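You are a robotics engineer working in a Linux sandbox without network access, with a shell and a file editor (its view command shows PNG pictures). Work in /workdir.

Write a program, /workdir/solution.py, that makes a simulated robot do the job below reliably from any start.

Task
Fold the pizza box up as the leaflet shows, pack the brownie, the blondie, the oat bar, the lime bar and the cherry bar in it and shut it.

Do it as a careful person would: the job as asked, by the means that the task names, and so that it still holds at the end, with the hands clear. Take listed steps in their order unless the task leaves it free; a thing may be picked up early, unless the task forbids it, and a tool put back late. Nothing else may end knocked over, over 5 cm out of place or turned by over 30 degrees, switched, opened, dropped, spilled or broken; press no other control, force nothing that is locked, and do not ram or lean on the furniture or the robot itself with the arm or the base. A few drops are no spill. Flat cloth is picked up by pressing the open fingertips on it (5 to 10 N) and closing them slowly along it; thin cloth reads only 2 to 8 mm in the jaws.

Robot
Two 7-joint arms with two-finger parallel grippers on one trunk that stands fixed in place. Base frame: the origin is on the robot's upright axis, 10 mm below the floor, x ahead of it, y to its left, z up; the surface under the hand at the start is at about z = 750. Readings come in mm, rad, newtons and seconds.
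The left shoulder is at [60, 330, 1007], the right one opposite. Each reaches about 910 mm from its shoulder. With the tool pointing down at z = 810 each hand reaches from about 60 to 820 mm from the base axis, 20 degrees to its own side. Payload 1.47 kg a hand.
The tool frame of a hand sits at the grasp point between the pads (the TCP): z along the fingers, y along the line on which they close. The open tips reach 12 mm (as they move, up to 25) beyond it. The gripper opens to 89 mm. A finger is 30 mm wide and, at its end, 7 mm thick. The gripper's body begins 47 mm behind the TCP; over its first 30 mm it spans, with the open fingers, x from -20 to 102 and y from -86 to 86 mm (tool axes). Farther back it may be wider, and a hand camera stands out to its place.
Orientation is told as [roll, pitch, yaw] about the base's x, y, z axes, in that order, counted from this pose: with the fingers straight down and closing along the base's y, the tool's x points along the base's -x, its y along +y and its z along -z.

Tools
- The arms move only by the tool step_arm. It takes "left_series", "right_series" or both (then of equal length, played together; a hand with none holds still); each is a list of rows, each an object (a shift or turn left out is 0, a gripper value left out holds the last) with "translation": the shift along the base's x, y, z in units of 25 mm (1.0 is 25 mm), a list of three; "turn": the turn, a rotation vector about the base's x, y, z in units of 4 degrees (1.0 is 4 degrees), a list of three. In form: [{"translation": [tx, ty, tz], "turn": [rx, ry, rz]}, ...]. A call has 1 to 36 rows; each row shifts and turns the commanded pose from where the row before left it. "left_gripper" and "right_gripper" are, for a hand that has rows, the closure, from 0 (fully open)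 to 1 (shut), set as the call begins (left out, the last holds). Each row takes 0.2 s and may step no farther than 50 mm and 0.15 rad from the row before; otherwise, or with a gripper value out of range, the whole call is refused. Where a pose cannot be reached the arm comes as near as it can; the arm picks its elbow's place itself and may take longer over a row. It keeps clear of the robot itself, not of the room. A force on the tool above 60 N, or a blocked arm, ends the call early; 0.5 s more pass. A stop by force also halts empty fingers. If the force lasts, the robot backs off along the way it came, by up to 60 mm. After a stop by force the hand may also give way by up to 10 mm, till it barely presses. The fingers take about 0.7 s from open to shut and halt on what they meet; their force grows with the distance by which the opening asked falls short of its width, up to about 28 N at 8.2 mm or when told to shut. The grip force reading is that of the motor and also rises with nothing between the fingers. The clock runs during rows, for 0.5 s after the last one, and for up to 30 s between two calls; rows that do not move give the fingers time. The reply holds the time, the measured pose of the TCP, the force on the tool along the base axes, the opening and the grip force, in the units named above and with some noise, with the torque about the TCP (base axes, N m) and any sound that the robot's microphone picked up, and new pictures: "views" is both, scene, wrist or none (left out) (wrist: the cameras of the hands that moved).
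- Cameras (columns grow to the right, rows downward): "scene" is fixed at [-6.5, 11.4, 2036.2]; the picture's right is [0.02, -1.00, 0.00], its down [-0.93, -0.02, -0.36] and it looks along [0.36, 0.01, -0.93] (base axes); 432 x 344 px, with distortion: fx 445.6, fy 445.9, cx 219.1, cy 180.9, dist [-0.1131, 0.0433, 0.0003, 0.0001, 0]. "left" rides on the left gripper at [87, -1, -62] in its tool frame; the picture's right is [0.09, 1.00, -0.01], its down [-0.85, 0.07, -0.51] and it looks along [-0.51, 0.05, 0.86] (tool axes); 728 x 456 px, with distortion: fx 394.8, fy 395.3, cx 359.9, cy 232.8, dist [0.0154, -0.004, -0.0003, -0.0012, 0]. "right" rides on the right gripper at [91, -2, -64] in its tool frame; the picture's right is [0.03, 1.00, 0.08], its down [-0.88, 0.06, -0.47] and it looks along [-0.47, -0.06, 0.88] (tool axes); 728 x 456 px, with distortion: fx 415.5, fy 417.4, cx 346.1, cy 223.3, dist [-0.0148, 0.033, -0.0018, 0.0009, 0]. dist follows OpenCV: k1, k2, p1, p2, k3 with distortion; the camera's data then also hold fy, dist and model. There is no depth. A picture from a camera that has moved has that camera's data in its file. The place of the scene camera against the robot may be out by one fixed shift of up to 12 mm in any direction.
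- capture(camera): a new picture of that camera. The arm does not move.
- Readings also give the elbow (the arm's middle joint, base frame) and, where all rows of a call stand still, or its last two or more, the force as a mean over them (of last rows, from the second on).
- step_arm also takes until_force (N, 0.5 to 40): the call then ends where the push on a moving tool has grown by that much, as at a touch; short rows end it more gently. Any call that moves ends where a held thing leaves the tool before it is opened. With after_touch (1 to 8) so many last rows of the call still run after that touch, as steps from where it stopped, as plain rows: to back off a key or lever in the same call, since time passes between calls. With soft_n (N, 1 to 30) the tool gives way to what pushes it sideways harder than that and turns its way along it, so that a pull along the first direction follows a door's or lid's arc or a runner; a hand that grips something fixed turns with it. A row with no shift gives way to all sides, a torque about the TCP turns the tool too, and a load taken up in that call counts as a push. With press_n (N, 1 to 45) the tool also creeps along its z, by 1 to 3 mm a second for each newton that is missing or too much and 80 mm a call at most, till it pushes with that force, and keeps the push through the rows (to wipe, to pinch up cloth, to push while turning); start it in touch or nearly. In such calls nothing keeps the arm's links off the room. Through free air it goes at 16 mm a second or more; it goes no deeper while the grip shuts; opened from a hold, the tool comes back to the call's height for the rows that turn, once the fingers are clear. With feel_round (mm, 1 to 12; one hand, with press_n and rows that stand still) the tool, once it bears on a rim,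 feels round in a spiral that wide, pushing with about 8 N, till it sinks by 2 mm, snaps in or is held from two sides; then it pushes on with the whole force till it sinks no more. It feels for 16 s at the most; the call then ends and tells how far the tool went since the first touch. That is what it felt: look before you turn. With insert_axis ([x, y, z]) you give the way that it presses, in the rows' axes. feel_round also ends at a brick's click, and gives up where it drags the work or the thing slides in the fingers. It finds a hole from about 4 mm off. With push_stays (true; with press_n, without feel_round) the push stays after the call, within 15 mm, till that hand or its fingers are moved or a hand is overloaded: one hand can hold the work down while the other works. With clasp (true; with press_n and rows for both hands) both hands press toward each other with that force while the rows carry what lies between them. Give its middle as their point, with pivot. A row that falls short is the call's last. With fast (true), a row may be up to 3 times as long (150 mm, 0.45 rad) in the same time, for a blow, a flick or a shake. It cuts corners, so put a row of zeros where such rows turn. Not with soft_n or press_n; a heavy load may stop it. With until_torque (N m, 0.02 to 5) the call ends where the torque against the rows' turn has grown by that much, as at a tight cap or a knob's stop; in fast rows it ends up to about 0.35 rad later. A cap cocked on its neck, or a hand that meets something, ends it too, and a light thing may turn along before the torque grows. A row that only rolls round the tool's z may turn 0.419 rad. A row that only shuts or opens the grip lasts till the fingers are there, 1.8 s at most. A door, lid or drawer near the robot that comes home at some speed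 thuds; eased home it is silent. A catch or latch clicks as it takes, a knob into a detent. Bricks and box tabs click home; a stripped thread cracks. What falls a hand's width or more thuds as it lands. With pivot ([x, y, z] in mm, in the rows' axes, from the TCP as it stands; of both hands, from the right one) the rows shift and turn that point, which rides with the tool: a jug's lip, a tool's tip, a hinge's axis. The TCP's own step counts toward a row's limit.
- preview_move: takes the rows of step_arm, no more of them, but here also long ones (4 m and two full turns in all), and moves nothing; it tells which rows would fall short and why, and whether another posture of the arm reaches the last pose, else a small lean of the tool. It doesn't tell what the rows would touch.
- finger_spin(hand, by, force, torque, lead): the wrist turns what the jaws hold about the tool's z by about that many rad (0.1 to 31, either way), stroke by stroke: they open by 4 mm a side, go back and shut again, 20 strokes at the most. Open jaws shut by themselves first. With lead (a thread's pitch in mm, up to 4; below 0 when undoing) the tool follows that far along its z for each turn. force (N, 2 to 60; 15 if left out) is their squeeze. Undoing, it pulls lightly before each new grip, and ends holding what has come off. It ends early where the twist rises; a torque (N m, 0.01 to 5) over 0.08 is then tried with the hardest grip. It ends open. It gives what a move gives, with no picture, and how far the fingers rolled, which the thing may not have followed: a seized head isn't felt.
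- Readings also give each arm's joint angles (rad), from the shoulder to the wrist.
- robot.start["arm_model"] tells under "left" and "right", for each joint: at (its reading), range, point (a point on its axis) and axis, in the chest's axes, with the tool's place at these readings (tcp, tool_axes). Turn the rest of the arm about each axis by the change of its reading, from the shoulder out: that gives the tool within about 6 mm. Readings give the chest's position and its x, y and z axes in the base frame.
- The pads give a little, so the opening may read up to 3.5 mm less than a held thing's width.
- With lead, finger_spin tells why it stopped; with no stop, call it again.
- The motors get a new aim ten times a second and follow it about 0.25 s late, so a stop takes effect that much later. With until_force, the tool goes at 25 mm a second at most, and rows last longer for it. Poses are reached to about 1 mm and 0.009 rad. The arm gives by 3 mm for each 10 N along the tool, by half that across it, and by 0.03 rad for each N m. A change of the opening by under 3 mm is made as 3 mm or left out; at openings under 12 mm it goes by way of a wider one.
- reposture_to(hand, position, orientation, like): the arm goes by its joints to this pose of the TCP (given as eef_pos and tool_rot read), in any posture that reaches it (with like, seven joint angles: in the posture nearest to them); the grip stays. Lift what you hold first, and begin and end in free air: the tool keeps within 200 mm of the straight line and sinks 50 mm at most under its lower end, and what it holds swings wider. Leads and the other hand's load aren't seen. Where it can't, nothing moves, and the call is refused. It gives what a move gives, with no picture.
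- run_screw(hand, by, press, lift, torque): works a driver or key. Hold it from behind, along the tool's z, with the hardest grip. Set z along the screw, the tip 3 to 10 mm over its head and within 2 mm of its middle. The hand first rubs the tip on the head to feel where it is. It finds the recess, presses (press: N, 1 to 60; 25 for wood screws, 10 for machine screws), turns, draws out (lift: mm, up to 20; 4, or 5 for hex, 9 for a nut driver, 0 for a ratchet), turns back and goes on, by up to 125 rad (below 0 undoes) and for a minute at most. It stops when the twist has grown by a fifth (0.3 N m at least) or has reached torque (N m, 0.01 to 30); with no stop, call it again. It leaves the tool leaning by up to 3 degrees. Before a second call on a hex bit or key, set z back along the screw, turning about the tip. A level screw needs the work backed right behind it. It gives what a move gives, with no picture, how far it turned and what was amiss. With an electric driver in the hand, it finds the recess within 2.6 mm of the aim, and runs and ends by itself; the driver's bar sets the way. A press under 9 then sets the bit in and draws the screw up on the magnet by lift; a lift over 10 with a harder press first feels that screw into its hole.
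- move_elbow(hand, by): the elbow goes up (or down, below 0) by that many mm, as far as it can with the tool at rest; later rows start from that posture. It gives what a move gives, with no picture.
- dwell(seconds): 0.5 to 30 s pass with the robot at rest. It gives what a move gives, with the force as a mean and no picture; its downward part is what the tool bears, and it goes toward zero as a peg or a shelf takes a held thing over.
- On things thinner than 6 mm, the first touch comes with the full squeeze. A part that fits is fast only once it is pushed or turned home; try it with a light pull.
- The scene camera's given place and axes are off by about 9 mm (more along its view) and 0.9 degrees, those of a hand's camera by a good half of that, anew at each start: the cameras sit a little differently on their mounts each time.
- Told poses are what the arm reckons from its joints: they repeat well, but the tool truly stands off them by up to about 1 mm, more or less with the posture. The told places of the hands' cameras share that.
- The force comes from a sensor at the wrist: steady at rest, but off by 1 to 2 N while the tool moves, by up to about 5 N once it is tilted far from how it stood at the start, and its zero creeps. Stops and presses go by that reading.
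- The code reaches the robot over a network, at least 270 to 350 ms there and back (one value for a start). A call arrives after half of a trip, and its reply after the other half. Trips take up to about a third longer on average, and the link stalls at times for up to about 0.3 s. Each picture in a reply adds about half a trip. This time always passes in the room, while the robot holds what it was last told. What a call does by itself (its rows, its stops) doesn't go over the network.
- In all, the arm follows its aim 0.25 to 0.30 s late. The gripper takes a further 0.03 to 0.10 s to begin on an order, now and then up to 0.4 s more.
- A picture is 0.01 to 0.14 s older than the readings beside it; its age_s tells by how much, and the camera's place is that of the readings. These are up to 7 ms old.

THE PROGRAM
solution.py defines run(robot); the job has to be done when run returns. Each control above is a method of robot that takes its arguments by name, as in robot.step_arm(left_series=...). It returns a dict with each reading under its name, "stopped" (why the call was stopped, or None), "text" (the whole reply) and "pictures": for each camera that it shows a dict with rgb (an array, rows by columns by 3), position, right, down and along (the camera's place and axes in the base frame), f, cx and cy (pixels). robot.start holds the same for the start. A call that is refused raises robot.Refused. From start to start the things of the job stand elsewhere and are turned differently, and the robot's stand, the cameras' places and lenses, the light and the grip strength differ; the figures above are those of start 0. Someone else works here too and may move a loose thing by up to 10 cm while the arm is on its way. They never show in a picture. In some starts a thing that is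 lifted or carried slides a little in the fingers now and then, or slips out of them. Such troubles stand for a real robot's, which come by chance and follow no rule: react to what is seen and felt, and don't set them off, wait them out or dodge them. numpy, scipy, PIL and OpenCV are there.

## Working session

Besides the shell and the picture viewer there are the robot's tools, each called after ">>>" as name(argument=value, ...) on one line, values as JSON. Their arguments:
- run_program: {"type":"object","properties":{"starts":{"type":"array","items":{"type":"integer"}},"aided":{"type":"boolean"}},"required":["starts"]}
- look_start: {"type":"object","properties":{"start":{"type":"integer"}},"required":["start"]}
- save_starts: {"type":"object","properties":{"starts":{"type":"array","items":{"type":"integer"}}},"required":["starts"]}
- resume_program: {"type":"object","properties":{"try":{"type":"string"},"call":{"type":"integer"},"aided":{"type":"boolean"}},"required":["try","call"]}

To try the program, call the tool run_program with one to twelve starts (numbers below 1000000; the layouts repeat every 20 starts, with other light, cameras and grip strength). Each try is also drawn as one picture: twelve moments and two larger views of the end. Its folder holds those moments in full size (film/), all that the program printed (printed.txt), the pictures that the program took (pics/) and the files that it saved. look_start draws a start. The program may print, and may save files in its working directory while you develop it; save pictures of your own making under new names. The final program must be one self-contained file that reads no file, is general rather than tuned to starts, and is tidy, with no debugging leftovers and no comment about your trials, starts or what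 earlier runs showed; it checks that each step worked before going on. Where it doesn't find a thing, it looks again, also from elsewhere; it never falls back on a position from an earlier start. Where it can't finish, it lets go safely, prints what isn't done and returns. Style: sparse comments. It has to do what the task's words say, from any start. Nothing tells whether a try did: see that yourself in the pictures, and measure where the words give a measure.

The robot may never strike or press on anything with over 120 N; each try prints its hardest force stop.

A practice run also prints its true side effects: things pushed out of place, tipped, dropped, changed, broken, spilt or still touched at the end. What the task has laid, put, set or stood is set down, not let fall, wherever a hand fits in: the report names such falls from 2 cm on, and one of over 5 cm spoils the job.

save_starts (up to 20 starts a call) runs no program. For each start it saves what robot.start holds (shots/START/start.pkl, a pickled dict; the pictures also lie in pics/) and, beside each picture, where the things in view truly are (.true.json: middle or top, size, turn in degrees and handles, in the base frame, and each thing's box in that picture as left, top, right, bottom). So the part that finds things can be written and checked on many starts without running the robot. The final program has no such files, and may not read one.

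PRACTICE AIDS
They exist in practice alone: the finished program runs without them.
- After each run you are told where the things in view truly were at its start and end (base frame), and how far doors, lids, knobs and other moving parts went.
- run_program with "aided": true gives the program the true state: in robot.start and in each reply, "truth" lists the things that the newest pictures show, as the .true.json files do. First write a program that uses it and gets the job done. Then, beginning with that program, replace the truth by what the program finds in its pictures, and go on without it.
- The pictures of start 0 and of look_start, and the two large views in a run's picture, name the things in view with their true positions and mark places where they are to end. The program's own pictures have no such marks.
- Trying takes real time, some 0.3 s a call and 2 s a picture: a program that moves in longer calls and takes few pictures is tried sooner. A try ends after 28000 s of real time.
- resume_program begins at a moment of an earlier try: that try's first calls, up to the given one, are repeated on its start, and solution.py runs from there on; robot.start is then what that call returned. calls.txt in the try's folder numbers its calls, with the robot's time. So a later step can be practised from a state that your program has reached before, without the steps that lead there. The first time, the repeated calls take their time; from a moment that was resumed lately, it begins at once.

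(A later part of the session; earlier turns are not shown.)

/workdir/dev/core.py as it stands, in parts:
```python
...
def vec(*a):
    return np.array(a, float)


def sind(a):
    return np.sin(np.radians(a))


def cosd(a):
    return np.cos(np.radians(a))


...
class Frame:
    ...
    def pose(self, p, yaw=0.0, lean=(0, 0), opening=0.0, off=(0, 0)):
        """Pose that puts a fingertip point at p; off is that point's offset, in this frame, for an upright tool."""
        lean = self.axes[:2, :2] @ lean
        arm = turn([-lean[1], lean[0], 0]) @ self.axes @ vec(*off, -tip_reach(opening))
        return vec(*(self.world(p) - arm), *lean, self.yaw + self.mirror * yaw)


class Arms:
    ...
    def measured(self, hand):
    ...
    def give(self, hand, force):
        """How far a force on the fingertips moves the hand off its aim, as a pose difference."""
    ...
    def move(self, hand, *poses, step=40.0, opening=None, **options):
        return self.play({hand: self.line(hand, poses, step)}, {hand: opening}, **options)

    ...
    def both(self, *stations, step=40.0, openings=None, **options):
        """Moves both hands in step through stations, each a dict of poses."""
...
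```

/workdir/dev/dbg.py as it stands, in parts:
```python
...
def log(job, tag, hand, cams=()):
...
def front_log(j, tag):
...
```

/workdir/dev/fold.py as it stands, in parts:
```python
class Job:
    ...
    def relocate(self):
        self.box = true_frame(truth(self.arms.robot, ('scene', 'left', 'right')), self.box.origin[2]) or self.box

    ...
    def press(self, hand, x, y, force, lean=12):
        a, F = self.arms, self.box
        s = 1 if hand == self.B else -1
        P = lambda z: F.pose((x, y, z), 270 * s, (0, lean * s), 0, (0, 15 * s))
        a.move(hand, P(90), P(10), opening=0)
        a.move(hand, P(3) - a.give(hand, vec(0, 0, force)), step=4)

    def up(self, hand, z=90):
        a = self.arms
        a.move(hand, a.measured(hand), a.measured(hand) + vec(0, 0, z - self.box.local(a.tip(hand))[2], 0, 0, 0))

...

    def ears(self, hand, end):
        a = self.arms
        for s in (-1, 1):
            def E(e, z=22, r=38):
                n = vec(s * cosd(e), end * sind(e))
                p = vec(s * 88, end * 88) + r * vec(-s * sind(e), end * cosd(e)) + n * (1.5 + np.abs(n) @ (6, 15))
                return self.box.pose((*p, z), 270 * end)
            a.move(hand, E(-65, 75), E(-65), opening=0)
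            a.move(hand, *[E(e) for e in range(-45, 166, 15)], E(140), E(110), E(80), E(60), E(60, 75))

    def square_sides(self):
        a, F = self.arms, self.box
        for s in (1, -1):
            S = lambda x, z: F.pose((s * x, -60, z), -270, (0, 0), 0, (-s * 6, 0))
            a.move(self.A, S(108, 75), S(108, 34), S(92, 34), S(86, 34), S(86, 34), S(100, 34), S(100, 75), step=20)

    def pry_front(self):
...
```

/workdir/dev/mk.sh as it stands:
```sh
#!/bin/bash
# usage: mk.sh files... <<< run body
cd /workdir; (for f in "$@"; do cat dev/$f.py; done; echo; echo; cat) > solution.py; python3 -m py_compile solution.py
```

>>> resume_program(try="045_start6", call=71, aided=true)

```text
start 6: the program ran to its end; ended at 174 s after 12 calls; force stops 0; side effects: bake box is still touched; picture: runs/046_start6/film.png
truly, at the start (base frame, mm): pizza box middle [460.0, -27.0, 734.0], turned 0.0 degrees; brownie middle [668.0, -16.0, 755.0], turned -3.0 degrees; pizza box inside top [460.0, -25.0, 736.0], turned 0.0 degrees; blondie middle [692.0, -168.0, 755.0], turned 16.0 degrees; oat bar middle [666.0, 146.0, 755.0], turned 142.0 degrees; lime bar middle [681.0, 62.0, 756.0], turned 172.0 degrees; cherry bar middle [694.0, -77.0, 756.0], turned 20.0 degrees; pizza box right lid wing middle [563.0, 202.0, 734.0], turned to 0.0 degrees (shut 90.0, open 0.0); pizza box lid middle [462.0, 199.0, 734.0], turned to 0.0 degrees (shut 90.0, open 0.0); pizza box right back ear middle [572.0, 87.0, 734.0], turned to 0.0 degrees (shut 90.0, open 0.0); pizza box back wall middle [461.0, 89.0, 734.0], turned to -0.0 degrees (shut 90.0, open 0.0); pizza box lid flap middle [463.0, 305.0, 734.0], turned to 0.0 degrees (shut 90.0, open 0.0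); pizza box left lid wing middle [362.0, 203.0, 734.0], turned to 0.0 degrees (shut 90.0, open 0.0); pizza box inner wall middle [459.0, -197.0, 734.0], turned to 0.0 degrees (shut 90.0, open 0.0); pizza box left back ear middle [351.0, 89.0, 734.0], turned to 0.0 degrees (shut 90.0, open 0.0); pizza box wall top middle [459.0, -170.0, 734.0], turned to -0.0 degrees (shut 90.0, open 0.0)
truly, at the end (base frame, mm): pizza box middle [471.0, -23.0, 734.0], turned 2.0 degrees; brownie middle [668.0, -16.0, 755.0], turned -3.0 degrees; pizza box inside top [471.0, -21.0, 736.0], turned 2.0 degrees; blondie middle [692.0, -168.0, 755.0], turned 16.0 degrees; oat bar middle [666.0, 146.0, 755.0], turned 142.0 degrees; lime bar middle [681.0, 62.0, 756.0], turned 172.0 degrees; cherry bar middle [694.0, -77.0, 756.0], turned 20.0 degrees; pizza box wall top middle [474.0, -112.0, 783.0], turned to 72.6 degrees (shut 90.0, open 0.0); pizza box left back ear middle [408.0, 66.0, 758.0], turned to 84.8 degrees (shut 90.0, open 0.0); pizza box back wall middle [467.0, 93.0, 734.0], turned to 0.0 degrees (shut 90.0, open 0.0); pizza box inner wall middle [474.0, -105.0, 761.0], turned to 99.5 degrees (shut 90.0, open 0.0); pizza box front wall middle [474.0, -115.0, 758.0], turned to 89.1 degrees (shut 90.0, open 0.0); pizza box right back ear middle [527.0, 72.0, 758.0], turned to 79.7 degrees (shut 90.0, open 0.0); pizza box left side middle [384.0, -26.0, 758.0], turned to 90.0 degrees (shut 90.0, open 0.0); pizza box right side middle [557.0, -20.0, 758.0], turned to 90.2 degrees (shut 90.0, open 0.0); pizza box lid middle [463.0, 203.0, 734.0], turned to -0.0 degrees (shut 90.0, open 0.0)
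truly, parts that move: pizza box right lid wing turns from 90 (shut) to 0 (open) degrees: 0 at the start, 0 to 0 on the way, 0 at the end; pizza box lid turns from 90 (shut) to 0 (open) degrees: 0 at the start, 0 to 0 on the way, -0 at the end; pizza box right back ear turns from 90 (shut) to 0 (open) degrees: 0 at the start, 0 to 79.8 on the way, 79.7 at the end; pizza box back wall turns from 90 (shut) to 0 (open) degrees: -0 at the start, -0 to -0 on the way, 0 at the end; pizza box lid flap turns from 90 (shut) to 0 (open) degrees: 0 at the start, 0 to 0 on the way, 0 at the end; pizza box left lid wing turns from 90 (shut) to 0 (open) degrees: 0 at the start, 0 to 0 on the way, 0 at the end; pizza box inner wall turns from 90 (shut) to 0 (open) degrees: 0 at the start, 0 to 99.7 on the way, 99.5 at the end; pizza box left back ear turns from 90 (shut) to 0 (open) degrees: 0 at the start, 0 to 84.8 on the way, 84.8 at the end
low [  0.1 -81.1   2.3] [-1.3  3.2 13.6] o31.3 B [-1.2  0.3 43.8] fw 88.7 wt 96.2 iw 62.6 S 90.0 90.2 ears nan 90 (array([0., 0.]), 0.0) 
w25 [  0.2 -80.3   2.7] [-1.7  6.3 12.2] o26.7 B [-1.6  0.3 44.3] fw 88.7 wt 96.4 iw 62.7 S 90.0 90.2 ears nan 90 (array([0., 0.]), 0.0) 
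w20 [  0.2 -80.1   2.8] [ 1.4 12.4  6. ] o26.5 B [-1.9  0.5 44.7] fw 88.7 wt 95.7 iw 63.6 S 90.0 90.2 ears nan 90 (array([0., 0.]), 0.0) 
w15 [  0.2 -81.5   3.2] [ 3.4 14.   3.3] o23.5 B [-1.7  0.2 44.4] fw 88.6 wt 88.6 iw 73.9 S 90.0 90.2 ears nan 90 (array([-0. , -0.2]), 0.2) 
w10 [ -0.  -84.1   3.1] [ 4.2 15.6  1.2] o19.2 B [-1.7 -0.  44.6] fw 88.7 wt 78.3 iw 89.8 S 90.0 90.2 ears nan 90 (array([-0. , -0.6]), 0.0) 
w0 [ -0.1 -84.7   3. ] [ 3.6 14.7  1.2] o18.4 B [-1.5 -0.2 44.6] fw 88.8 wt 76.6 iw 92.5 S 90.0 90.2 ears nan 90 (array([-0. , -0.6]), 0.0) 
w0 [  0.1 -84.9   3.1] [-0.5 11.6 10.5] o17.6 B [-1.2 -0.7 44.2] fw 88.9 wt 75.4 iw 94.6 S 90.0 90.2 ears nan 90 (array([-0. , -0.6]), 0.0) 
open [  0.5 -85.3   3.7] [ 0.1 -0.2  0. ] o29.7 B [-1.5 -0.5 44.3] fw 89.1 wt 72.6 iw 99.7 S 90.0 90.2 ears nan 90 (array([-0. , -0.6]), 0.0) 
up [ -2.8 -94.8  75.8] [-0.1  0.   0.1] o29.7 B [-1.4 -0.2 44.2] fw 89.1 wt 72.6 iw 99.5 S 90.0 90.2 ears nan nan (array([ 0. , -0.6]), -0.1)
```

```bash
cd /workdir
dev/mk.sh core dbg fold <<'EOF'
def run(robot):
    j = Job(robot, 733); a = j.arms; A, B = j.A, j.B; F = j.box
    P = lambda y, z, lean=0: F.pose((0, y, z), -270, (0, -lean), 0, (0, 15))
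    Q = lambda y, z, lean=0: F.pose((0, y, z), -270, (0, lean), 0, (0, -15))
    G = lambda y, z: a.give(A, F.axes @ vec(0, y, z))
    a.move(A, P(-80, 72, 8), P(-72, 64, 6), P(-60, 61, 8), step=5, views='wrist'); front_log(j, 'over')
    a.move(A, Q(-76, 56, -10), step=5, views='wrist'); front_log(j, 'in')
    for y, z, f in ((-76, 53, 8), (-75, 49, 12), (-74, 44, 10), (-70, 34, 6), (-66, 20, 3), (-63, 8, 2)):
        a.move(A, Q(y, z, -10 if z > 50 else 0) - G(0, f), step=3, views='wrist'); front_log(j, 'z%d' % z)
    for y, z, f in ((-70, 8.5, 10), (-76, 9.5, 14), (-81, 10, 16), (-83.3, 10, 20), (-83.3, 7, 26)):
        a.move(A, Q(y, z, 3) - G(f, 0), step=2, views='wrist'); front_log(j, 'y%d' % y)
    a.move(A, Q(-65, 12), step=4, views='both'); front_log(j, 'off')
    a.move(A, Q(-20, 70), views='both'); front_log(j, 'up')
EOF
```

```text
(no output)
```

>>> resume_program(try="045_start6", call=53, aided=true)

```text
start 6: the program ran to its end; ended at 158 s after 18 calls; force stops 0; side effects: bake box is still touched; picture: runs/047_start6/film.png
truly, at the start (base frame, mm): pizza box middle [460.0, -27.0, 734.0], turned 0.0 degrees; brownie middle [668.0, -16.0, 755.0], turned -3.0 degrees; pizza box inside top [460.0, -25.0, 736.0], turned 0.0 degrees; blondie middle [692.0, -168.0, 755.0], turned 16.0 degrees; oat bar middle [666.0, 146.0, 755.0], turned 142.0 degrees; lime bar middle [681.0, 62.0, 756.0], turned 172.0 degrees; cherry bar middle [694.0, -77.0, 756.0], turned 20.0 degrees; pizza box right lid wing middle [563.0, 202.0, 734.0], turned to 0.0 degrees (shut 90.0, open 0.0); pizza box lid middle [462.0, 199.0, 734.0], turned to 0.0 degrees (shut 90.0, open 0.0); pizza box right back ear middle [572.0, 87.0, 734.0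], turned to 0.0 degrees (shut 90.0, open 0.0); pizza box back wall middle [461.0, 89.0, 734.0], turned to -0.0 degrees (shut 90.0, open 0.0); pizza box lid flap middle [463.0, 305.0, 734.0], turned to 0.0 degrees (shut 90.0, open 0.0); pizza box left lid wing middle [362.0, 203.0, 734.0], turned to 0.0 degrees (shut 90.0, open 0.0); pizza box inner wall middle [459.0, -197.0, 734.0], turned to 0.0 degrees (shut 90.0, open 0.0); pizza box left back ear middle [351.0, 89.0, 734.0], turned to 0.0 degrees (shut 90.0, open 0.0); pizza box wall top middle [459.0, -170.0, 734.0], turned to -0.0 degrees (shut 90.0, open 0.0)
truly, at the end (base frame, mm): pizza box middle [471.0, -24.0, 734.0], turned 2.0 degrees; brownie middle [668.0, -16.0, 755.0], turned -3.0 degrees; pizza box inside top [471.0, -22.0, 736.0], turned 2.0 degrees; blondie middle [692.0, -168.0, 755.0], turned 16.0 degrees; oat bar middle [666.0, 146.0, 755.0], turned 142.0 degrees; lime bar middle [681.0, 62.0, 756.0], turned 172.0 degrees; cherry bar middle [694.0, -77.0, 756.0], turned 20.0 degrees; pizza box left back ear middle [408.0, 65.0, 758.0], turned to 84.8 degrees (shut 90.0, open 0.0); pizza box back wall middle [467.0, 92.0, 734.0], turned to 0.0 degrees (shut 90.0, open 0.0); pizza box right back ear middle [528.0, 72.0, 759.0], turned to 79.7 degrees (shut 90.0, open 0.0); pizza box left side middle [384.0, -27.0, 758.0], turned to 89.6 degrees (shut 90.0, open 0.0); pizza box inner wall middle [474.0, -123.0, 788.0], turned to 67.0 degrees (shut 90.0, open 0.0); pizza box right side middle [558.0, -21.0, 758.0], turned to 88.2 degrees (shut 90.0, open 0.0); pizza box left front ear middle [416.0, -115.0, 758.0], turned to 87.1 degrees (shut 90.0, open 0.0); pizza box front wall middle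 [474.0, -130.0, 753.0], turned to 51.9 degrees (shut 90.0, open 0.0); pizza box lid middle [463.0, 203.0, 734.0], turned to -0.0 degrees (shut 90.0, open 0.0)
truly, parts that move: pizza box right lid wing turns from 90 (shut) to 0 (open) degrees: 0 at the start, 0 to 0 on the way, 0 at the end; pizza box lid turns from 90 (shut) to 0 (open) degrees: 0 at the start, 0 to 0 on the way, -0 at the end; pizza box right back ear turns from 90 (shut) to 0 (open) degrees: 0 at the start, 0 to 79.8 on the way, 79.7 at the end; pizza box back wall turns from 90 (shut) to 0 (open) degrees: -0 at the start, -0 to -0 on the way, 0 at the end; pizza box lid flap turns from 90 (shut) to 0 (open) degrees: 0 at the start, 0 to 0 on the way, 0 at the end; pizza box left lid wing turns from 90 (shut) to 0 (open) degrees: 0 at the start, 0 to 0 on the way, 0 at the end; pizza box inner wall turns from 90 (shut) to 0 (open) degrees: 0 at the start, 0 to 114.1 on the way, 67 at the end; pizza box left back ear turns from 90 (shut) to 0 (open) degrees: 0 at the start, 0 to 84.8 on the way, 84.8 at the end
over [  1.4 -75.9  61.8] [ 0.3 -3.8  5.2] o0.0 B [-2.1  0.8 45. ] fw 91.3 wt 39.7 iw 31.2 S 89.6 nan ears 110 97 (array([0., 0.]), 0.0) 
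in [  0.5 -60.9  60.6] [-0.1 -1.9  3.4] o0.0 B [-2.   0.5 44.6] fw 91.3 wt 41.0 iw 37.4 S 89.6 nan ears 110 97 (array([0., 0.]), 0.0) 
z53 [  0.3 -60.1  59.1] [-1.6 -0.4 14.7] o0.0 B [-2.   0.8 45.2] fw 91.3 wt 43.8 iw 37.4 S 89.6 nan ears 109 97 (array([0., 0.]), 0.0) 
z49 [  0.6 -59.1  53.9] [-1.1 -2.1 21.8] o0.0 B [-1.5  0.1 44.6] fw 91.3 wt 47.6 iw 44.3 S 89.6 nan ears 108 97 (array([0., 0.]), 0.0) 
z44 [  1.5 -56.9  51.4] [-1.1 -1.  21.4] o0.0 B [-1.7  0.4 44.5] fw 91.1 wt 47.8 iw 54.7 S 89.6 nan ears 106 97 (array([0., 0.]), 0.0) 
z34 [ -1.9 -52.1  33.6] [0.1 2.4 4.3] o0.0 B [-2.2  0.5 45.2] fw 87.2 wt 65.1 iw 72.9 S 89.6 86.5 ears 89 nan (array([-0.,  0.]), 0.0) 
z20 [ -1.6 -48.6  19.5] [0.2 2.5 2.3] o0.0 B [-1.9  0.5 44.6] fw 87.8 wt 65.8 iw 82.8 S 89.6 86.9 ears 90 nan (array([-0.,  0.]), 0.0) 
z8 [ -1.5 -47.3   6.9] [-0.2  2.1  0.5] o0.0 B [-2.1  0.5 44.9] fw 87.9 wt 65.2 iw 86.3 S 89.6 87.2 ears 90 nan (array([-0.,  0.]), 0.0) 
y-70 [ -1.1 -60.7   5.3] [-1.   3.5  0.1] o0.0 B [-2.   0.7 44.8] fw 89.2 wt 65.3 iw 104.4 S 89.6 87.5 ears 90 nan (array([-0.,  0.]), 0.0) 
y-76 [ -1.5 -68.7   6.7] [0.2 5.6 0.1] o0.0 B [-1.8  0.4 44.1] fw 90.2 wt 66.5 iw 113.4 S 89.6 88.1 ears 90 nan (array([-0.,  0.]), 0.0) 
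y-81 [ -1.6 -69.    6.9] [-0.  13.5  0. ] o0.0 B [-1.8  0.1 44.4] fw 90.2 wt 66.4 iw 113.4 S 89.6 88.2 ears 90 nan (array([-0. , -0.2]), 0.2) 
y-83 [ -1.5 -69.3   6.9] [ 1.5 20.9  0.1] o0.0 B [-1.6 -0.3 44.2] fw 90.2 wt 66.1 iw 113.8 S 89.6 88.2 ears 90 nan (array([-0. , -0.6]), 0.0) 
y-83 [ -1.5 -69.8   7. ] [-1.1 23.9  1.4] o0.0 B [-1.2 -1.4 43.5] fw 90.2 wt 65.8 iw 114.1 S 89.6 88.2 ears 90 nan (array([ 0.2, -1. ]), -0.2) 
off [ -1.  -48.3  13.5] [-0.3  1.8  0.4] o0.0 B [-1.1 -1.  43.9] fw 87.2 wt 53.8 iw 95.8 S 89.6 88.1 ears 89 nan (array([ 0.1, -1.6]), -0.2) 
up [-0.5 -8.2 69.2] [ 0.  -4.7 -0.7] o0.0 B [-2.   3.2 44.3] fw 52.0 wt nan iw 67.0 S 89.6 88.2 ears 87 nan (array([ 0.1, -1.6]), -0.1)
```

```bash
cd /workdir
python3 - <<'EOF'
s=open('/workdir/dev/fold.py').read()
i=s.index("    def ears("); k=s.index("    def square_sides")
s=s[:i]+'''    def ear(self, hand, end, s):
        a = self.arms
        def E(e, z=20, r=38):
            n = vec(s * cosd(e), end * sind(e))
            p = vec(s * 86.5, end * 88) + r * vec(-s * sind(e), end * cosd(e)) + n * (1.5 + np.abs(n) @ (15, 6))
            return self.box.pose((*p, z), 180 * end)
        a.move(hand, E(-75, 75), E(-75), opening=0)
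        a.move(hand, *[E(e) for e in range(-60, 121, 15)], E(135, 15), E(150, 10), E(165, 9), E(174, 9), *[E(180, 9)] * 7, views='wrist'); log(self, 'flat', hand)
        a.move(hand, E(160, 10), E(140, 15), E(120), E(100), E(80), E(60), E(60, 75), views='wrist'); log(self, 'rel', hand)

'''+s[k:]
open('/workdir/dev/fold.py','w').write(s)
EOF
dev/mk.sh core dbg fold <<'EOF'
def run(robot):
    j = Job(robot, 733); a = j.arms; A, B = j.A, j.B; F = j.box
    a.both({A: F.pose((-130, -120, 110), -180), B: F.pose((60, 200, 110), 270)})
    j.press(B, 0, 200, 15); log(j, 'hold', B, [B])
    for s in (-1, 1): j.ear(A, -1, s)
    j.press(A, 0, -170, 15); j.up(B); log(j, 'hold', A, [A, B])
    for s in (-1, 1): j.ear(B, 1, s)
    j.up(A)
    j.press(B, 0, 65, 42); log(j, 'ears', A, ['scene', A, B]); j.relocate()
    j.square_sides(); log(j, 'squared', A, ['scene', A, B])
EOF
```

```text
(no output)
```

>>> resume_program(try="044_start6", call=9, aided=true)

```text
start 6: the program ran to its end; ended at 117 s after 38 calls; force stops 0; side effects: bake box is still touched; picture: runs/048_start6/film.png
truly, at the start (base frame, mm): pizza box middle [460.0, -27.0, 734.0], turned 0.0 degrees; brownie middle [668.0, -16.0, 755.0], turned -3.0 degrees; pizza box inside top [460.0, -25.0, 736.0], turned 0.0 degrees; blondie middle [692.0, -168.0, 755.0], turned 16.0 degrees; oat bar middle [666.0, 146.0, 755.0], turned 142.0 degrees; lime bar middle [681.0, 62.0, 756.0], turned 172.0 degrees; cherry bar middle [694.0, -77.0, 756.0], turned 20.0 degrees; pizza box right lid wing middle [563.0, 202.0, 734.0], turned to 0.0 degrees (shut 90.0, open 0.0); pizza box lid middle [462.0, 199.0, 734.0], turned to 0.0 degrees (shut 90.0, open 0.0); pizza box right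 back ear middle [572.0, 87.0, 734.0], turned to 0.0 degrees (shut 90.0, open 0.0); pizza box back wall middle [461.0, 89.0, 734.0], turned to -0.0 degrees (shut 90.0, open 0.0); pizza box lid flap middle [463.0, 305.0, 734.0], turned to 0.0 degrees (shut 90.0, open 0.0); pizza box left lid wing middle [362.0, 203.0, 734.0], turned to 0.0 degrees (shut 90.0, open 0.0); pizza box inner wall middle [459.0, -197.0, 734.0], turned to 0.0 degrees (shut 90.0, open 0.0); pizza box left back ear middle [351.0, 89.0, 734.0], turned to 0.0 degrees (shut 90.0, open 0.0); pizza box wall top middle [459.0, -170.0, 734.0], turned to -0.0 degrees (shut 90.0, open 0.0)
truly, at the end (base frame, mm): pizza box middle [464.0, -24.0, 734.0], turned 0.0 degrees; brownie middle [668.0, -16.0, 755.0], turned -3.0 degrees; pizza box inside top [464.0, -23.0, 736.0], turned 0.0 degrees; blondie middle [692.0, -168.0, 755.0], turned 16.0 degrees; oat bar middle [666.0, 146.0, 755.0], turned 142.0 degrees; lime bar middle [681.0, 62.0, 756.0], turned 172.0 degrees; cherry bar middle [694.0, -77.0, 756.0], turned 20.0 degrees; pizza box left back ear middle [406.0, 62.0, 757.0], turned to 95.5 degrees (shut 90.0, open 0.0); pizza box back wall middle [465.0, 91.0, 734.0], turned to 0.0 degrees (shut 90.0, open 0.0); pizza box right back ear middle [524.0, 61.0, 757.0], turned to 95.2 degrees (shut 90.0, open 0.0); pizza box left front ear middle [407.0, -109.0, 757.0], turned to 95.4 degrees (shut 90.0, open 0.0); pizza box left side middle [379.0, -24.0, 758.0], turned to 91.9 degrees (shut 90.0, open 0.0); pizza box right side middle [550.0, -25.0, 758.0], turned to 91.9 degrees (shut 90.0, open 0.0); pizza box right front ear middle [521.0, -110.0, 757.0], turned to 95.2 degrees (shut 90.0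, open 0.0); pizza box front wall middle [464.0, -140.0, 734.0], turned to 0.0 degrees (shut 90.0, open 0.0); pizza box wall top middle [464.0, -167.0, 734.0], turned to -0.1 degrees (shut 90.0, open 0.0)
truly, parts that move: pizza box right lid wing turns from 90 (shut) to 0 (open) degrees: 0 at the start, 0 to 0 on the way, 0 at the end; pizza box lid turns from 90 (shut) to 0 (open) degrees: 0 at the start, 0 to 1.1 on the way, 0 at the end; pizza box right back ear turns from 90 (shut) to 0 (open) degrees: 0 at the start, -78.8 to 172 on the way, 95.2 at the end; pizza box back wall turns from 90 (shut) to 0 (open) degrees: -0 at the start, -1.3 to -0 on the way, 0 at the end; pizza box lid flap turns from 90 (shut) to 0 (open) degrees: 0 at the start, 0 to 0 on the way, 0 at the end; pizza box left lid wing turns from 90 (shut) to 0 (open) degrees: 0 at the start, 0 to 0.1 on the way, 0.1 at the end; pizza box inner wall turns from 90 (shut) to 0 (open) degrees: 0 at the start, 0 to 0.7 on the way, 0.1 at the end; pizza box left back ear turns from 90 (shut) to 0 (open) degrees: 0 at the start, -78.2 to 172 on the way, 95.5 at the end
hold t=40 [ -1.3 184.4   5.3] F [-2.2 -0.8 15. ] o0.0 oth [0. 0. 0.] Ls=93.8 Lfe=-42.1 Lbe=-42.4 Rbe=-42.9 box [0.2 0. ] 0.1 
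flat t=48 [-65.2 -51.5  11.3] F [ 6.6 -2.2  0.9] o0.0 oth [-2.2  0.5 15.4] Ls=80.9 Lfe=172.0 Lbe=-42.3 Rbe=-42.9 wt=1.2 bw=-1.3 lid=1.1 box [1.2 2. ] 0.4 
rel t=50 [ -60.  -120.3   76.5] F [ 0.2 -0.1  0. ] o0.0 oth [-2.2  0.5 15.2] Lfe=95.4 Lbe=-42.3 Rbe=-42.9 wt=1.2 bw=-1.3 lid=1.1 box [1.3 2. ] 0.4 
flat t=59 [ 66.5 -51.2   8.6] F [-6.6 -2.4  1.7] o0.0 oth [-2.1  0.6 15.2] Rs=82.5 Rfe=172.0 Lbe=-42.3 Rbe=-42.9 wt=1.4 box [0.3 2.6] 0.2 
rel t=61 [  61.6 -119.7   76.3] F [-0.1 -0.1  0.3] o0.0 oth [-2.3  0.6 15.6] Rfe=95.2 Lbe=-42.3 Rbe=-42.9 wt=1.3 box [0.4 2.6] 0.2 
hold t=69 [  -2.  -157.7    5.4] F [-1.8  0.  13.3] o0.0 oth [-0.2  0.1 -0.3] Lfe=95.4 Rfe=95.2 Lbe=-42.3 box [0.4 2.6] 0.2 
flat t=79 [-66.9  48.9  10.1] F [5.  2.  1.7] o0.0 oth [-1.8  0.  12.8] Ls=70.3 Rs=82.6 Lfe=95.4 Rfe=95.2 Lbe=172.0 Rbe=-43.0 box [0.2 2.6] 0.3 
rel t=82 [-60.9 118.1  74.3] F [ 0.3  0.5 -0.1] o0.0 oth [-1.7  0.  12.9] Ls=75.6 Lfe=95.4 Rfe=95.2 Lbe=95.5 box [0.4 2.6] 0.2 
flat t=90 [67.7 48.4  7.6] F [-4.4  1.4  1.6] o0.0 oth [-1.1 -0.1 12.5] Rs=78.0 Lfe=95.4 Rfe=95.2 Lbe=95.5 Rbe=172.0 box [2.3 2.4] -0.3 
rel t=93 [ 61.  118.3  74.1] F [ 0.   0.2 -0.7] o0.0 oth [-1.3 -0.3 11.9] Rs=77.9 Lfe=95.4 Rfe=95.2 Lbe=95.5 Rbe=95.2 box [2.3 2.4] -0.3 
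ears t=102 [  -1.7 -159.3   92.1] F [0.3 0.1 0. ] o0.0 oth [-2.9 -0.9 42.6] Ls=75.7 Rs=77.9 Lfe=95.4 Lbe=95.5 Rbe=95.2 box [2.2 2.4] -0.3 
squared t=115 [-105.9  -61.9   76.8] F [-0.1 -0.1 -0.3] o0.0 oth [-3.  -1.  42.6] Ls=91.9 Rs=91.9 Lfe=95.4 Rfe=95.2 Lbe=95.5 Rbe=95.2 box [-0.4 -0.4] -0.3
```

```bash
cd /workdir
sed -i 's/E(165, 9), E(174, 9), \*\[E(180, 9)\] \* 7/E(163, 9), *[E(172, 9)] * 7/' dev/fold.py
dev/mk.sh core dbg fold <<'EOF'
def run(robot):
    j = Job(robot, 733); a = j.arms; A, B = j.A, j.B; F = j.box
    j.pry_front(); log(j, 'raised', A, ['scene', A, B])
    P = lambda y, z, lean=0: F.pose((0, y, z), -270, (0, -lean), 0, (0, 15))
    Q = lambda y, z, lean=0: F.pose((0, y, z), -270, (0, lean), 0, (0, -15))
    G = lambda y, z: a.give(A, F.axes @ vec(0, y, z))
    a.move(A, P(-80, 72, 8), P(-72, 65, 6), P(-60, 62, 8), step=5, views='wrist'); front_log(j, 'over')
    a.move(A, Q(-76, 57, -8), step=5, views='wrist'); front_log(j, 'in')
    for y, z, f in ((-76, 53, 8), (-75, 49, 10), (-74, 44, 8), (-70, 34, 6), (-65, 20, 3), (-62, 8, 2)):
        a.move(A, Q(y, z) - G(0, f), step=3, views='wrist'); front_log(j, 'z%d' % z)
    for y, z, f in ((-70, 9, 8), (-76, 10, 14), (-81, 11, 16), (-83.3, 11, 20), (-83.3, 8, 24)):
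        a.move(A, Q(y, z, 3) - G(f, 0), step=2, views='wrist'); front_log(j, 'y%d' % y)
    a.move(A, Q(-65, 12), step=4, views='both'); front_log(j, 'off')
    a.move(A, Q(-30, 12), Q(-30, 80), views='both'); front_log(j, 'up')
EOF
```

```text
(no output)
```

>>> resume_program(try="048_start6", call=44, aided=true)

```text
start 6: the program ran to its end; ended at 163 s after 26 calls; force stops 0; side effects: bake box is still touched; picture: runs/049_start6/film.png
truly, at the start (base frame, mm): pizza box middle [460.0, -27.0, 734.0], turned 0.0 degrees; brownie middle [668.0, -16.0, 755.0], turned -3.0 degrees; pizza box inside top [460.0, -25.0, 736.0], turned 0.0 degrees; blondie middle [692.0, -168.0, 755.0], turned 16.0 degrees; oat bar middle [666.0, 146.0, 755.0], turned 142.0 degrees; lime bar middle [681.0, 62.0, 756.0], turned 172.0 degrees; cherry bar middle [694.0, -77.0, 756.0], turned 20.0 degrees; pizza box right lid wing middle [563.0, 202.0, 734.0], turned to 0.0 degrees (shut 90.0, open 0.0); pizza box lid middle [462.0, 199.0, 734.0], turned to 0.0 degrees (shut 90.0, open 0.0); pizza box right back ear middle [572.0, 87.0, 734.0], turned to 0.0 degrees (shut 90.0, open 0.0); pizza box back wall middle [461.0, 89.0, 734.0], turned to -0.0 degrees (shut 90.0, open 0.0); pizza box lid flap middle [463.0, 305.0, 734.0], turned to 0.0 degrees (shut 90.0, open 0.0); pizza box left lid wing middle [362.0, 203.0, 734.0], turned to 0.0 degrees (shut 90.0, open 0.0); pizza box inner wall middle [459.0, -197.0, 734.0], turned to 0.0 degrees (shut 90.0, open 0.0); pizza box left back ear middle [351.0, 89.0, 734.0], turned to 0.0 degrees (shut 90.0, open 0.0); pizza box wall top middle [459.0, -170.0, 734.0], turned to -0.0 degrees (shut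 90.0, open 0.0)
truly, at the end (base frame, mm): pizza box middle [465.0, -26.0, 734.0], turned 0.0 degrees; brownie middle [668.0, -16.0, 755.0], turned -3.0 degrees; pizza box inside top [465.0, -25.0, 736.0], turned 0.0 degrees; blondie middle [692.0, -168.0, 755.0], turned 16.0 degrees; oat bar middle [666.0, 146.0, 755.0], turned 142.0 degrees; lime bar middle [681.0, 62.0, 756.0], turned 172.0 degrees; cherry bar middle [694.0, -77.0, 756.0], turned 20.0 degrees; pizza box left back ear middle [407.0, 60.0, 757.0], turned to 95.5 degrees (shut 90.0, open 0.0); pizza box back wall middle [466.0, 90.0, 734.0], turned to 0.0 degrees (shut 90.0, open 0.0); pizza box right back ear middle [524.0, 59.0, 757.0], turned to 95.1 degrees (shut 90.0, open 0.0); pizza box inner wall middle [464.0, -125.0, 789.0], turned to 48.1 degrees (shut 90.0, open 0.0); pizza box left side middle [379.0, -26.0, 758.0], turned to 91.5 degrees (shut 90.0, open 0.0); pizza box right side middle [551.0, -27.0, 758.0], turned to 91.5 degrees (shut 90.0, open 0.0); pizza box left front ear middle [408.0, -114.0, 757.0], turned to 89.4 degrees (shut 90.0, open 0.0); pizza box right front ear middle [521.0, -115.0, 757.0], turned to 89.4 degrees (shut 90.0, open 0.0); pizza box front wall middle [464.0, -133.0, 753.0], turned to 51.5 degrees (shut 90.0, open 0.0)
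truly, parts that move: pizza box right lid wing turns from 90 (shut) to 0 (open) degrees: 0 at the start, 0 to 0 on the way, 0 at the end; pizza box lid turns from 90 (shut) to 0 (open) degrees: 0 at the start, 0 to 1.1 on the way, 0.1 at the end; pizza box right back ear turns from 90 (shut) to 0 (open) degrees: 0 at the start, -43 to 172 on the way, 95.1 at the end; pizza box back wall turns from 90 (shut) to 0 (open) degrees: -0 at the start, -1.3 to -0 on the way, 0 at the end; pizza box lid flap turns from 90 (shut) to 0 (open) degrees: 0 at the start, 0 to 0 on the way, 0 at the end; pizza box left lid wing turns from 90 (shut) to 0 (open) degrees: 0 at the start, 0 to 0.1 on the way, 0.1 at the end; pizza box inner wall turns from 90 (shut) to 0 (open) degrees: 0 at the start, 0 to 84.6 on the way, 48.1 at the end; pizza box left back ear turns from 90 (shut) to 0 (open) degrees: 0 at the start, -42.4 to 172 on the way, 95.5 at the end
raised t=131 [  -1.4 -105.2   75.7] F [ 0.5 -1.6  0.7] o0.0 oth [-2.7 -0.9 42.4] Ls=91.9 Lfe=95.4 Rfe=95.2 Lbe=95.5 Rbe=95.1 fw=81.5 wt=7.6 iw=20.2 box [0.2 0.5] -0.1 
over [ -0.4 -74.5  61.8] [-0.2 -2.2  3.7] o0.0 B [-2.5 -0.5 42.4] fw 90.9 wt 41.3 iw 30.8 S 91.8 nan ears 100 100 (array([0.2, 0.5]), -0.1) 
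in [ -0.6 -60.8  60.1] [-0.2 -1.2  2.8] o0.0 B [-2.5 -0.6 42.3] fw 90.9 wt 48.4 iw 30.8 S 91.8 nan ears 100 100 (array([0.2, 0.5]), -0.1) 
z53 [ -1.3 -59.5  52.6] [-0.5  0.4  9.6] o0.0 B [-2.4 -0.7 41.9] fw 90.7 wt 63.8 iw 28.8 S 91.8 nan ears 96 96 (array([0.2, 0.5]), -0.1) 
z49 [ -1.  -59.3  50.5] [-0.6 -0.7 13.8] o0.0 B [-2.2 -0.6 42.1] fw 90.3 wt 69.5 iw 34.0 S 91.8 nan ears 95 95 (array([0.2, 0.5]), -0.1) 
z44 [ -1.6 -56.9  42.9] [-0.2  1.5  7.1] o0.0 B [-2.5 -0.5 42. ] fw 86.4 wt 91.0 iw 30.3 S 91.6 nan ears 93 93 (array([0.2, 0.5]), -0.1) 
z34 [ -1.6 -51.9  33.9] [0.1 2.6 5.9] o0.0 B [-2.4 -0.6 42.4] fw 87.6 wt 92.1 iw 42.4 S 91.6 nan ears 91 91 (array([0.2, 0.5]), -0.1) 
z20 [ -1.4 -47.4  19.1] [-0.6  2.3  3. ] o0.0 B [-2.4 -0.7 42.4] fw 88.1 wt 92.1 iw 54.2 S 91.6 nan ears 91 90 (array([0.2, 0.5]), -0.1) 
z8 [ -2.1 -45.9   6. ] [-0.4  2.5  0.5] o0.0 B [-2.3 -0.8 41.9] fw 88.3 wt 92.0 iw 59.1 S 91.6 nan ears 91 90 (array([0.2, 0.5]), -0.1) 
y-70 [ -2.  -52.8   4.9] [-0.4 12.  -3.7] o0.0 B [-2.6 -0.9 42.1] fw 88.7 wt 93.2 iw 67.1 S 91.6 nan ears 90 90 (array([0.2, 0.5]), -0.1) 
y-76 [ -1.2 -56.1  10.4] [-1.5 20.4  2.5] o0.0 B [-1.9 -1.6 41.5] fw 88.6 wt 90.0 iw 71.9 S 91.6 nan ears 90 90 (array([0.2, 0. ]), 0.0) 
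y-81 [ -1.3 -58.1  11.9] [-1.1 27.   2.4] o0.0 B [-1.6 -2.5 41.2] fw 88.6 wt 87.8 iw 75.1 S 91.5 nan ears 90 90 (array([ 0.2, -0.5]), -0.1) 
y-83 [ -1.2 -59.6  12. ] [-1.  31.8  0.4] o0.0 B [-1.5 -3.1 40.7] fw 88.6 wt 84.5 iw 80.2 S 91.5 nan ears 90 90 (array([ 0.2, -1. ]), 0.0) 
y-83 [ -1.  -61.4  12.1] [-3.3 32.4  8.3] o0.0 B [-0.9 -4.  40.3] fw 88.6 wt 81.6 iw 84.6 S 91.5 nan ears 90 90 (array([ 0.5, -1.6]), -0.3) 
off [ -1.6 -49.7  11.1] [ 0.6  1.9 -0.2] o0.0 B [-1.  -3.7 40.8] fw 87.6 wt 79.9 iw 73.0 S 91.5 91.5 ears 90 90 (array([ 0.4, -2. ]), -0.2) 
up [ -2.1 -15.3  79.5] [-0.1 -0.   0. ] o0.0 B [-0.3  3.8 42.4] fw 51.5 wt nan iw 48.1 S 91.5 91.5 ears 89 89 (array([ 0.4, -2. ]), -0.2)
```

```bash
cd /workdir
dev/mk.sh core dbg fold <<'EOF'
def run(robot):
    j = Job(robot, 733); a = j.arms; A, B = j.A, j.B; F = j.box
    w = 40
    Q = lambda y, z, l=0: F.pose((0, y, z), -180, (0, l), w, (0, w / 2))
    G = lambda y, z: a.give(A, F.axes @ vec(0, y, z))
    a.move(A, Q(-60, 26), opening=w, step=3, views='wrist'); front_log(j, 'open'); print(a.aim[A] - a.measured(A)); a.aim[A] = a.measured(A)
    a.move(A, Q(-60, 7), step=5, views='wrist'); front_log(j, 'low')
    for y, z, f in ((-68, 8, 8), (-71, 9, 14), (-75, 10.5, 18), (-79, 12, 18), (-82, 13, 18), (-84, 13.5, 18)):
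        a.move(A, Q(y, z, 2) - G(f, -.35 * f), step=2, views='wrist'); front_log(j, 'y%d' % y)
    a.move(A, Q(-83.3, 9, 2) - G(8, 4), step=2, views='wrist'); front_log(j, 'down')
    a.move(A, Q(-68, 12), step=4, views='both'); front_log(j, 'off')
EOF
```

```text
(no output)
```

>>> resume_program(try="045_start6", call=71, aided=true)

```text
start 6: the program ran to its end; ended at 177 s after 13 calls; force stops 0; side effects: bake box is still touched; bake box inner is still touched; picture: runs/050_start6/film.png
truly, at the start (base frame, mm): pizza box middle [460.0, -27.0, 734.0], turned 0.0 degrees; brownie middle [668.0, -16.0, 755.0], turned -3.0 degrees; pizza box inside top [460.0, -25.0, 736.0], turned 0.0 degrees; blondie middle [692.0, -168.0, 755.0], turned 16.0 degrees; oat bar middle [666.0, 146.0, 755.0], turned 142.0 degrees; lime bar middle [681.0, 62.0, 756.0], turned 172.0 degrees; cherry bar middle [694.0, -77.0, 756.0], turned 20.0 degrees; pizza box right lid wing middle [563.0, 202.0, 734.0], turned to 0.0 degrees (shut 90.0, open 0.0); pizza box lid middle [462.0, 199.0, 734.0], turned to 0.0 degrees (shut 90.0, open 0.0); pizza box right back ear middle [572.0, 87.0, 734.0], turned to 0.0 degrees (shut 90.0, open 0.0); pizza box back wall middle [461.0, 89.0, 734.0], turned to -0.0 degrees (shut 90.0, open 0.0); pizza box lid flap middle [463.0, 305.0, 734.0], turned to 0.0 degrees (shut 90.0, open 0.0); pizza box left lid wing middle [362.0, 203.0, 734.0], turned to 0.0 degrees (shut 90.0, open 0.0); pizza box inner wall middle [459.0, -197.0, 734.0], turned to 0.0 degrees (shut 90.0, open 0.0); pizza box left back ear middle [351.0, 89.0, 734.0], turned to 0.0 degrees (shut 90.0, open 0.0); pizza box wall top middle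 [459.0, -170.0, 734.0], turned to -0.0 degrees (shut 90.0, open 0.0)
truly, at the end (base frame, mm): pizza box middle [471.0, -24.0, 734.0], turned 2.0 degrees; brownie middle [668.0, -16.0, 755.0], turned -3.0 degrees; pizza box inside top [471.0, -22.0, 736.0], turned 2.0 degrees; blondie middle [692.0, -168.0, 755.0], turned 16.0 degrees; oat bar middle [666.0, 146.0, 755.0], turned 142.0 degrees; lime bar middle [681.0, 62.0, 756.0], turned 172.0 degrees; cherry bar middle [694.0, -77.0, 756.0], turned 20.0 degrees; pizza box front wall middle [474.0, -116.0, 758.0], turned to 88.2 degrees (shut 90.0, open 0.0); pizza box inner wall middle [474.0, -99.0, 762.0], turned to 64.5 degrees (shut 90.0, open 0.0); pizza box wall top middle [474.0, -114.0, 782.0], turned to 88.7 degrees (shut 90.0, open 0.0); pizza box right front ear middle [531.0, -110.0, 758.0], turned to 89.5 degrees (shut 90.0, open 0.0); pizza box left back ear middle [408.0, 64.0, 758.0], turned to 84.8 degrees (shut 90.0, open 0.0); pizza box back wall middle [467.0, 92.0, 734.0], turned to 0.0 degrees (shut 90.0, open 0.0); pizza box right back ear middle [527.0, 71.0, 758.0], turned to 79.7 degrees (shut 90.0, open 0.0); pizza box left side middle [384.0, -27.0, 758.0], turned to 90.0 degrees (shut 90.0, open 0.0); pizza box right side middle [557.0, -21.0, 758.0], turned to 90.2 degrees (shut 90.0, open 0.0)
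truly, parts that move: pizza box right lid wing turns from 90 (shut) to 0 (open) degrees: 0 at the start, 0 to 0 on the way, 0 at the end; pizza box lid turns from 90 (shut) to 0 (open) degrees: 0 at the start, 0 to 0 on the way, 0 at the end; pizza box right back ear turns from 90 (shut) to 0 (open) degrees: 0 at the start, 0 to 79.7 on the way, 79.7 at the end; pizza box back wall turns from 90 (shut) to 0 (open) degrees: -0 at the start, -0 to -0 on the way, 0 at the end; pizza box lid flap turns from 90 (shut) to 0 (open) degrees: 0 at the start, 0 to 0 on the way, 0 at the end; pizza box left lid wing turns from 90 (shut) to 0 (open) degrees: 0 at the start, 0 to 0 on the way, 0 at the end; pizza box inner wall turns from 90 (shut) to 0 (open) degrees: 0 at the start, 0 to 67.4 on the way, 64.5 at the end; pizza box left back ear turns from 90 (shut) to 0 (open) degrees: 0 at the start, 0 to 84.8 on the way, 84.8 at the end
open [ -2.8 -86.4  13.4] [0.6 1.6 1. ] o40.0 B [-1.8  0.5 44.6] fw 88.6 wt 96.4 iw 57.6 S 90.0 90.2 ears nan 90 (array([0., 0.]), 0.0) 
[ 2.5  6.3 12.6 -0.1 -0.7 -0.1]
low [  0.1 -79.7   6.9] [-0.2  1.5  0.6] o40.0 B [-2.2  0.7 45.2] fw 88.4 wt 95.2 iw 53.7 S 90.0 90.2 ears nan 90 (array([0., 0.]), 0.0) 
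y-68 [  0.8 -89.1   9.6] [-0.2  7.2  0.1] o41.3 B [-2.1  0.7 45.2] fw 88.7 wt 96.6 iw 62.4 S 90.0 90.2 ears nan 90 (array([0., 0.]), 0.0) 
y-71 [  1.5 -91.2  12.2] [-1.  13.1  0.5] o42.4 B [-1.5  0.1 44.4] fw 88.7 wt 96.2 iw 62.9 S 90.0 90.2 ears nan 90 (array([-0. , -0.2]), 0.2) 
y-75 [  1.9 -93.6  15. ] [-0.9 20.   0.4] o43.5 B [-1.1 -0.5 44. ] fw 88.7 wt 95.7 iw 63.6 S 90.0 90.2 ears nan 90 (array([ 0.2, -0.6]), -0.2) 
y-79 [  2.  -95.4  17. ] [-0.5 23.2  0.3] o44.3 B [-0.7 -1.3 43.2] fw 88.7 wt 95.0 iw 64.6 S 90.0 90.2 ears nan 90 (array([ 0.2, -0.8]), -0.2) 
y-82 [  2.  -96.4  18.2] [-1.1 26.   0.2] o45.1 B [-0.9 -1.5 43.6] fw 88.7 wt 94.4 iw 65.5 S 90.0 90.2 ears nan 90 (array([ 0.2, -1. ]), -0.2) 
y-84 [  1.9 -97.7  19.6] [ 0.  25.9  0.6] o45.1 B [-0.6 -1.9 43.4] fw 88.7 wt 93.7 iw 66.5 S 90.0 90.2 ears nan 90 (array([ 0.1, -1.6]), -0.2) 
down [  2.2 -96.7  17.6] [-0.7 15.9 14.2] o43.5 B [-0.2 -2.5 42.9] fw 88.7 wt 93.1 iw 67.4 S 90.0 90.2 ears nan 90 (array([ 0.1, -2. ]), -0.2) 
off [  0.8 -86.9  12.4] [0.2 2.3 0.4] o40.5 B [-0.8 -2.2 43.3] fw 88.2 wt 88.6 iw 64.5 S 90.0 90.2 ears nan 90 (array([ 0.1, -2. ]), -0.2)
```

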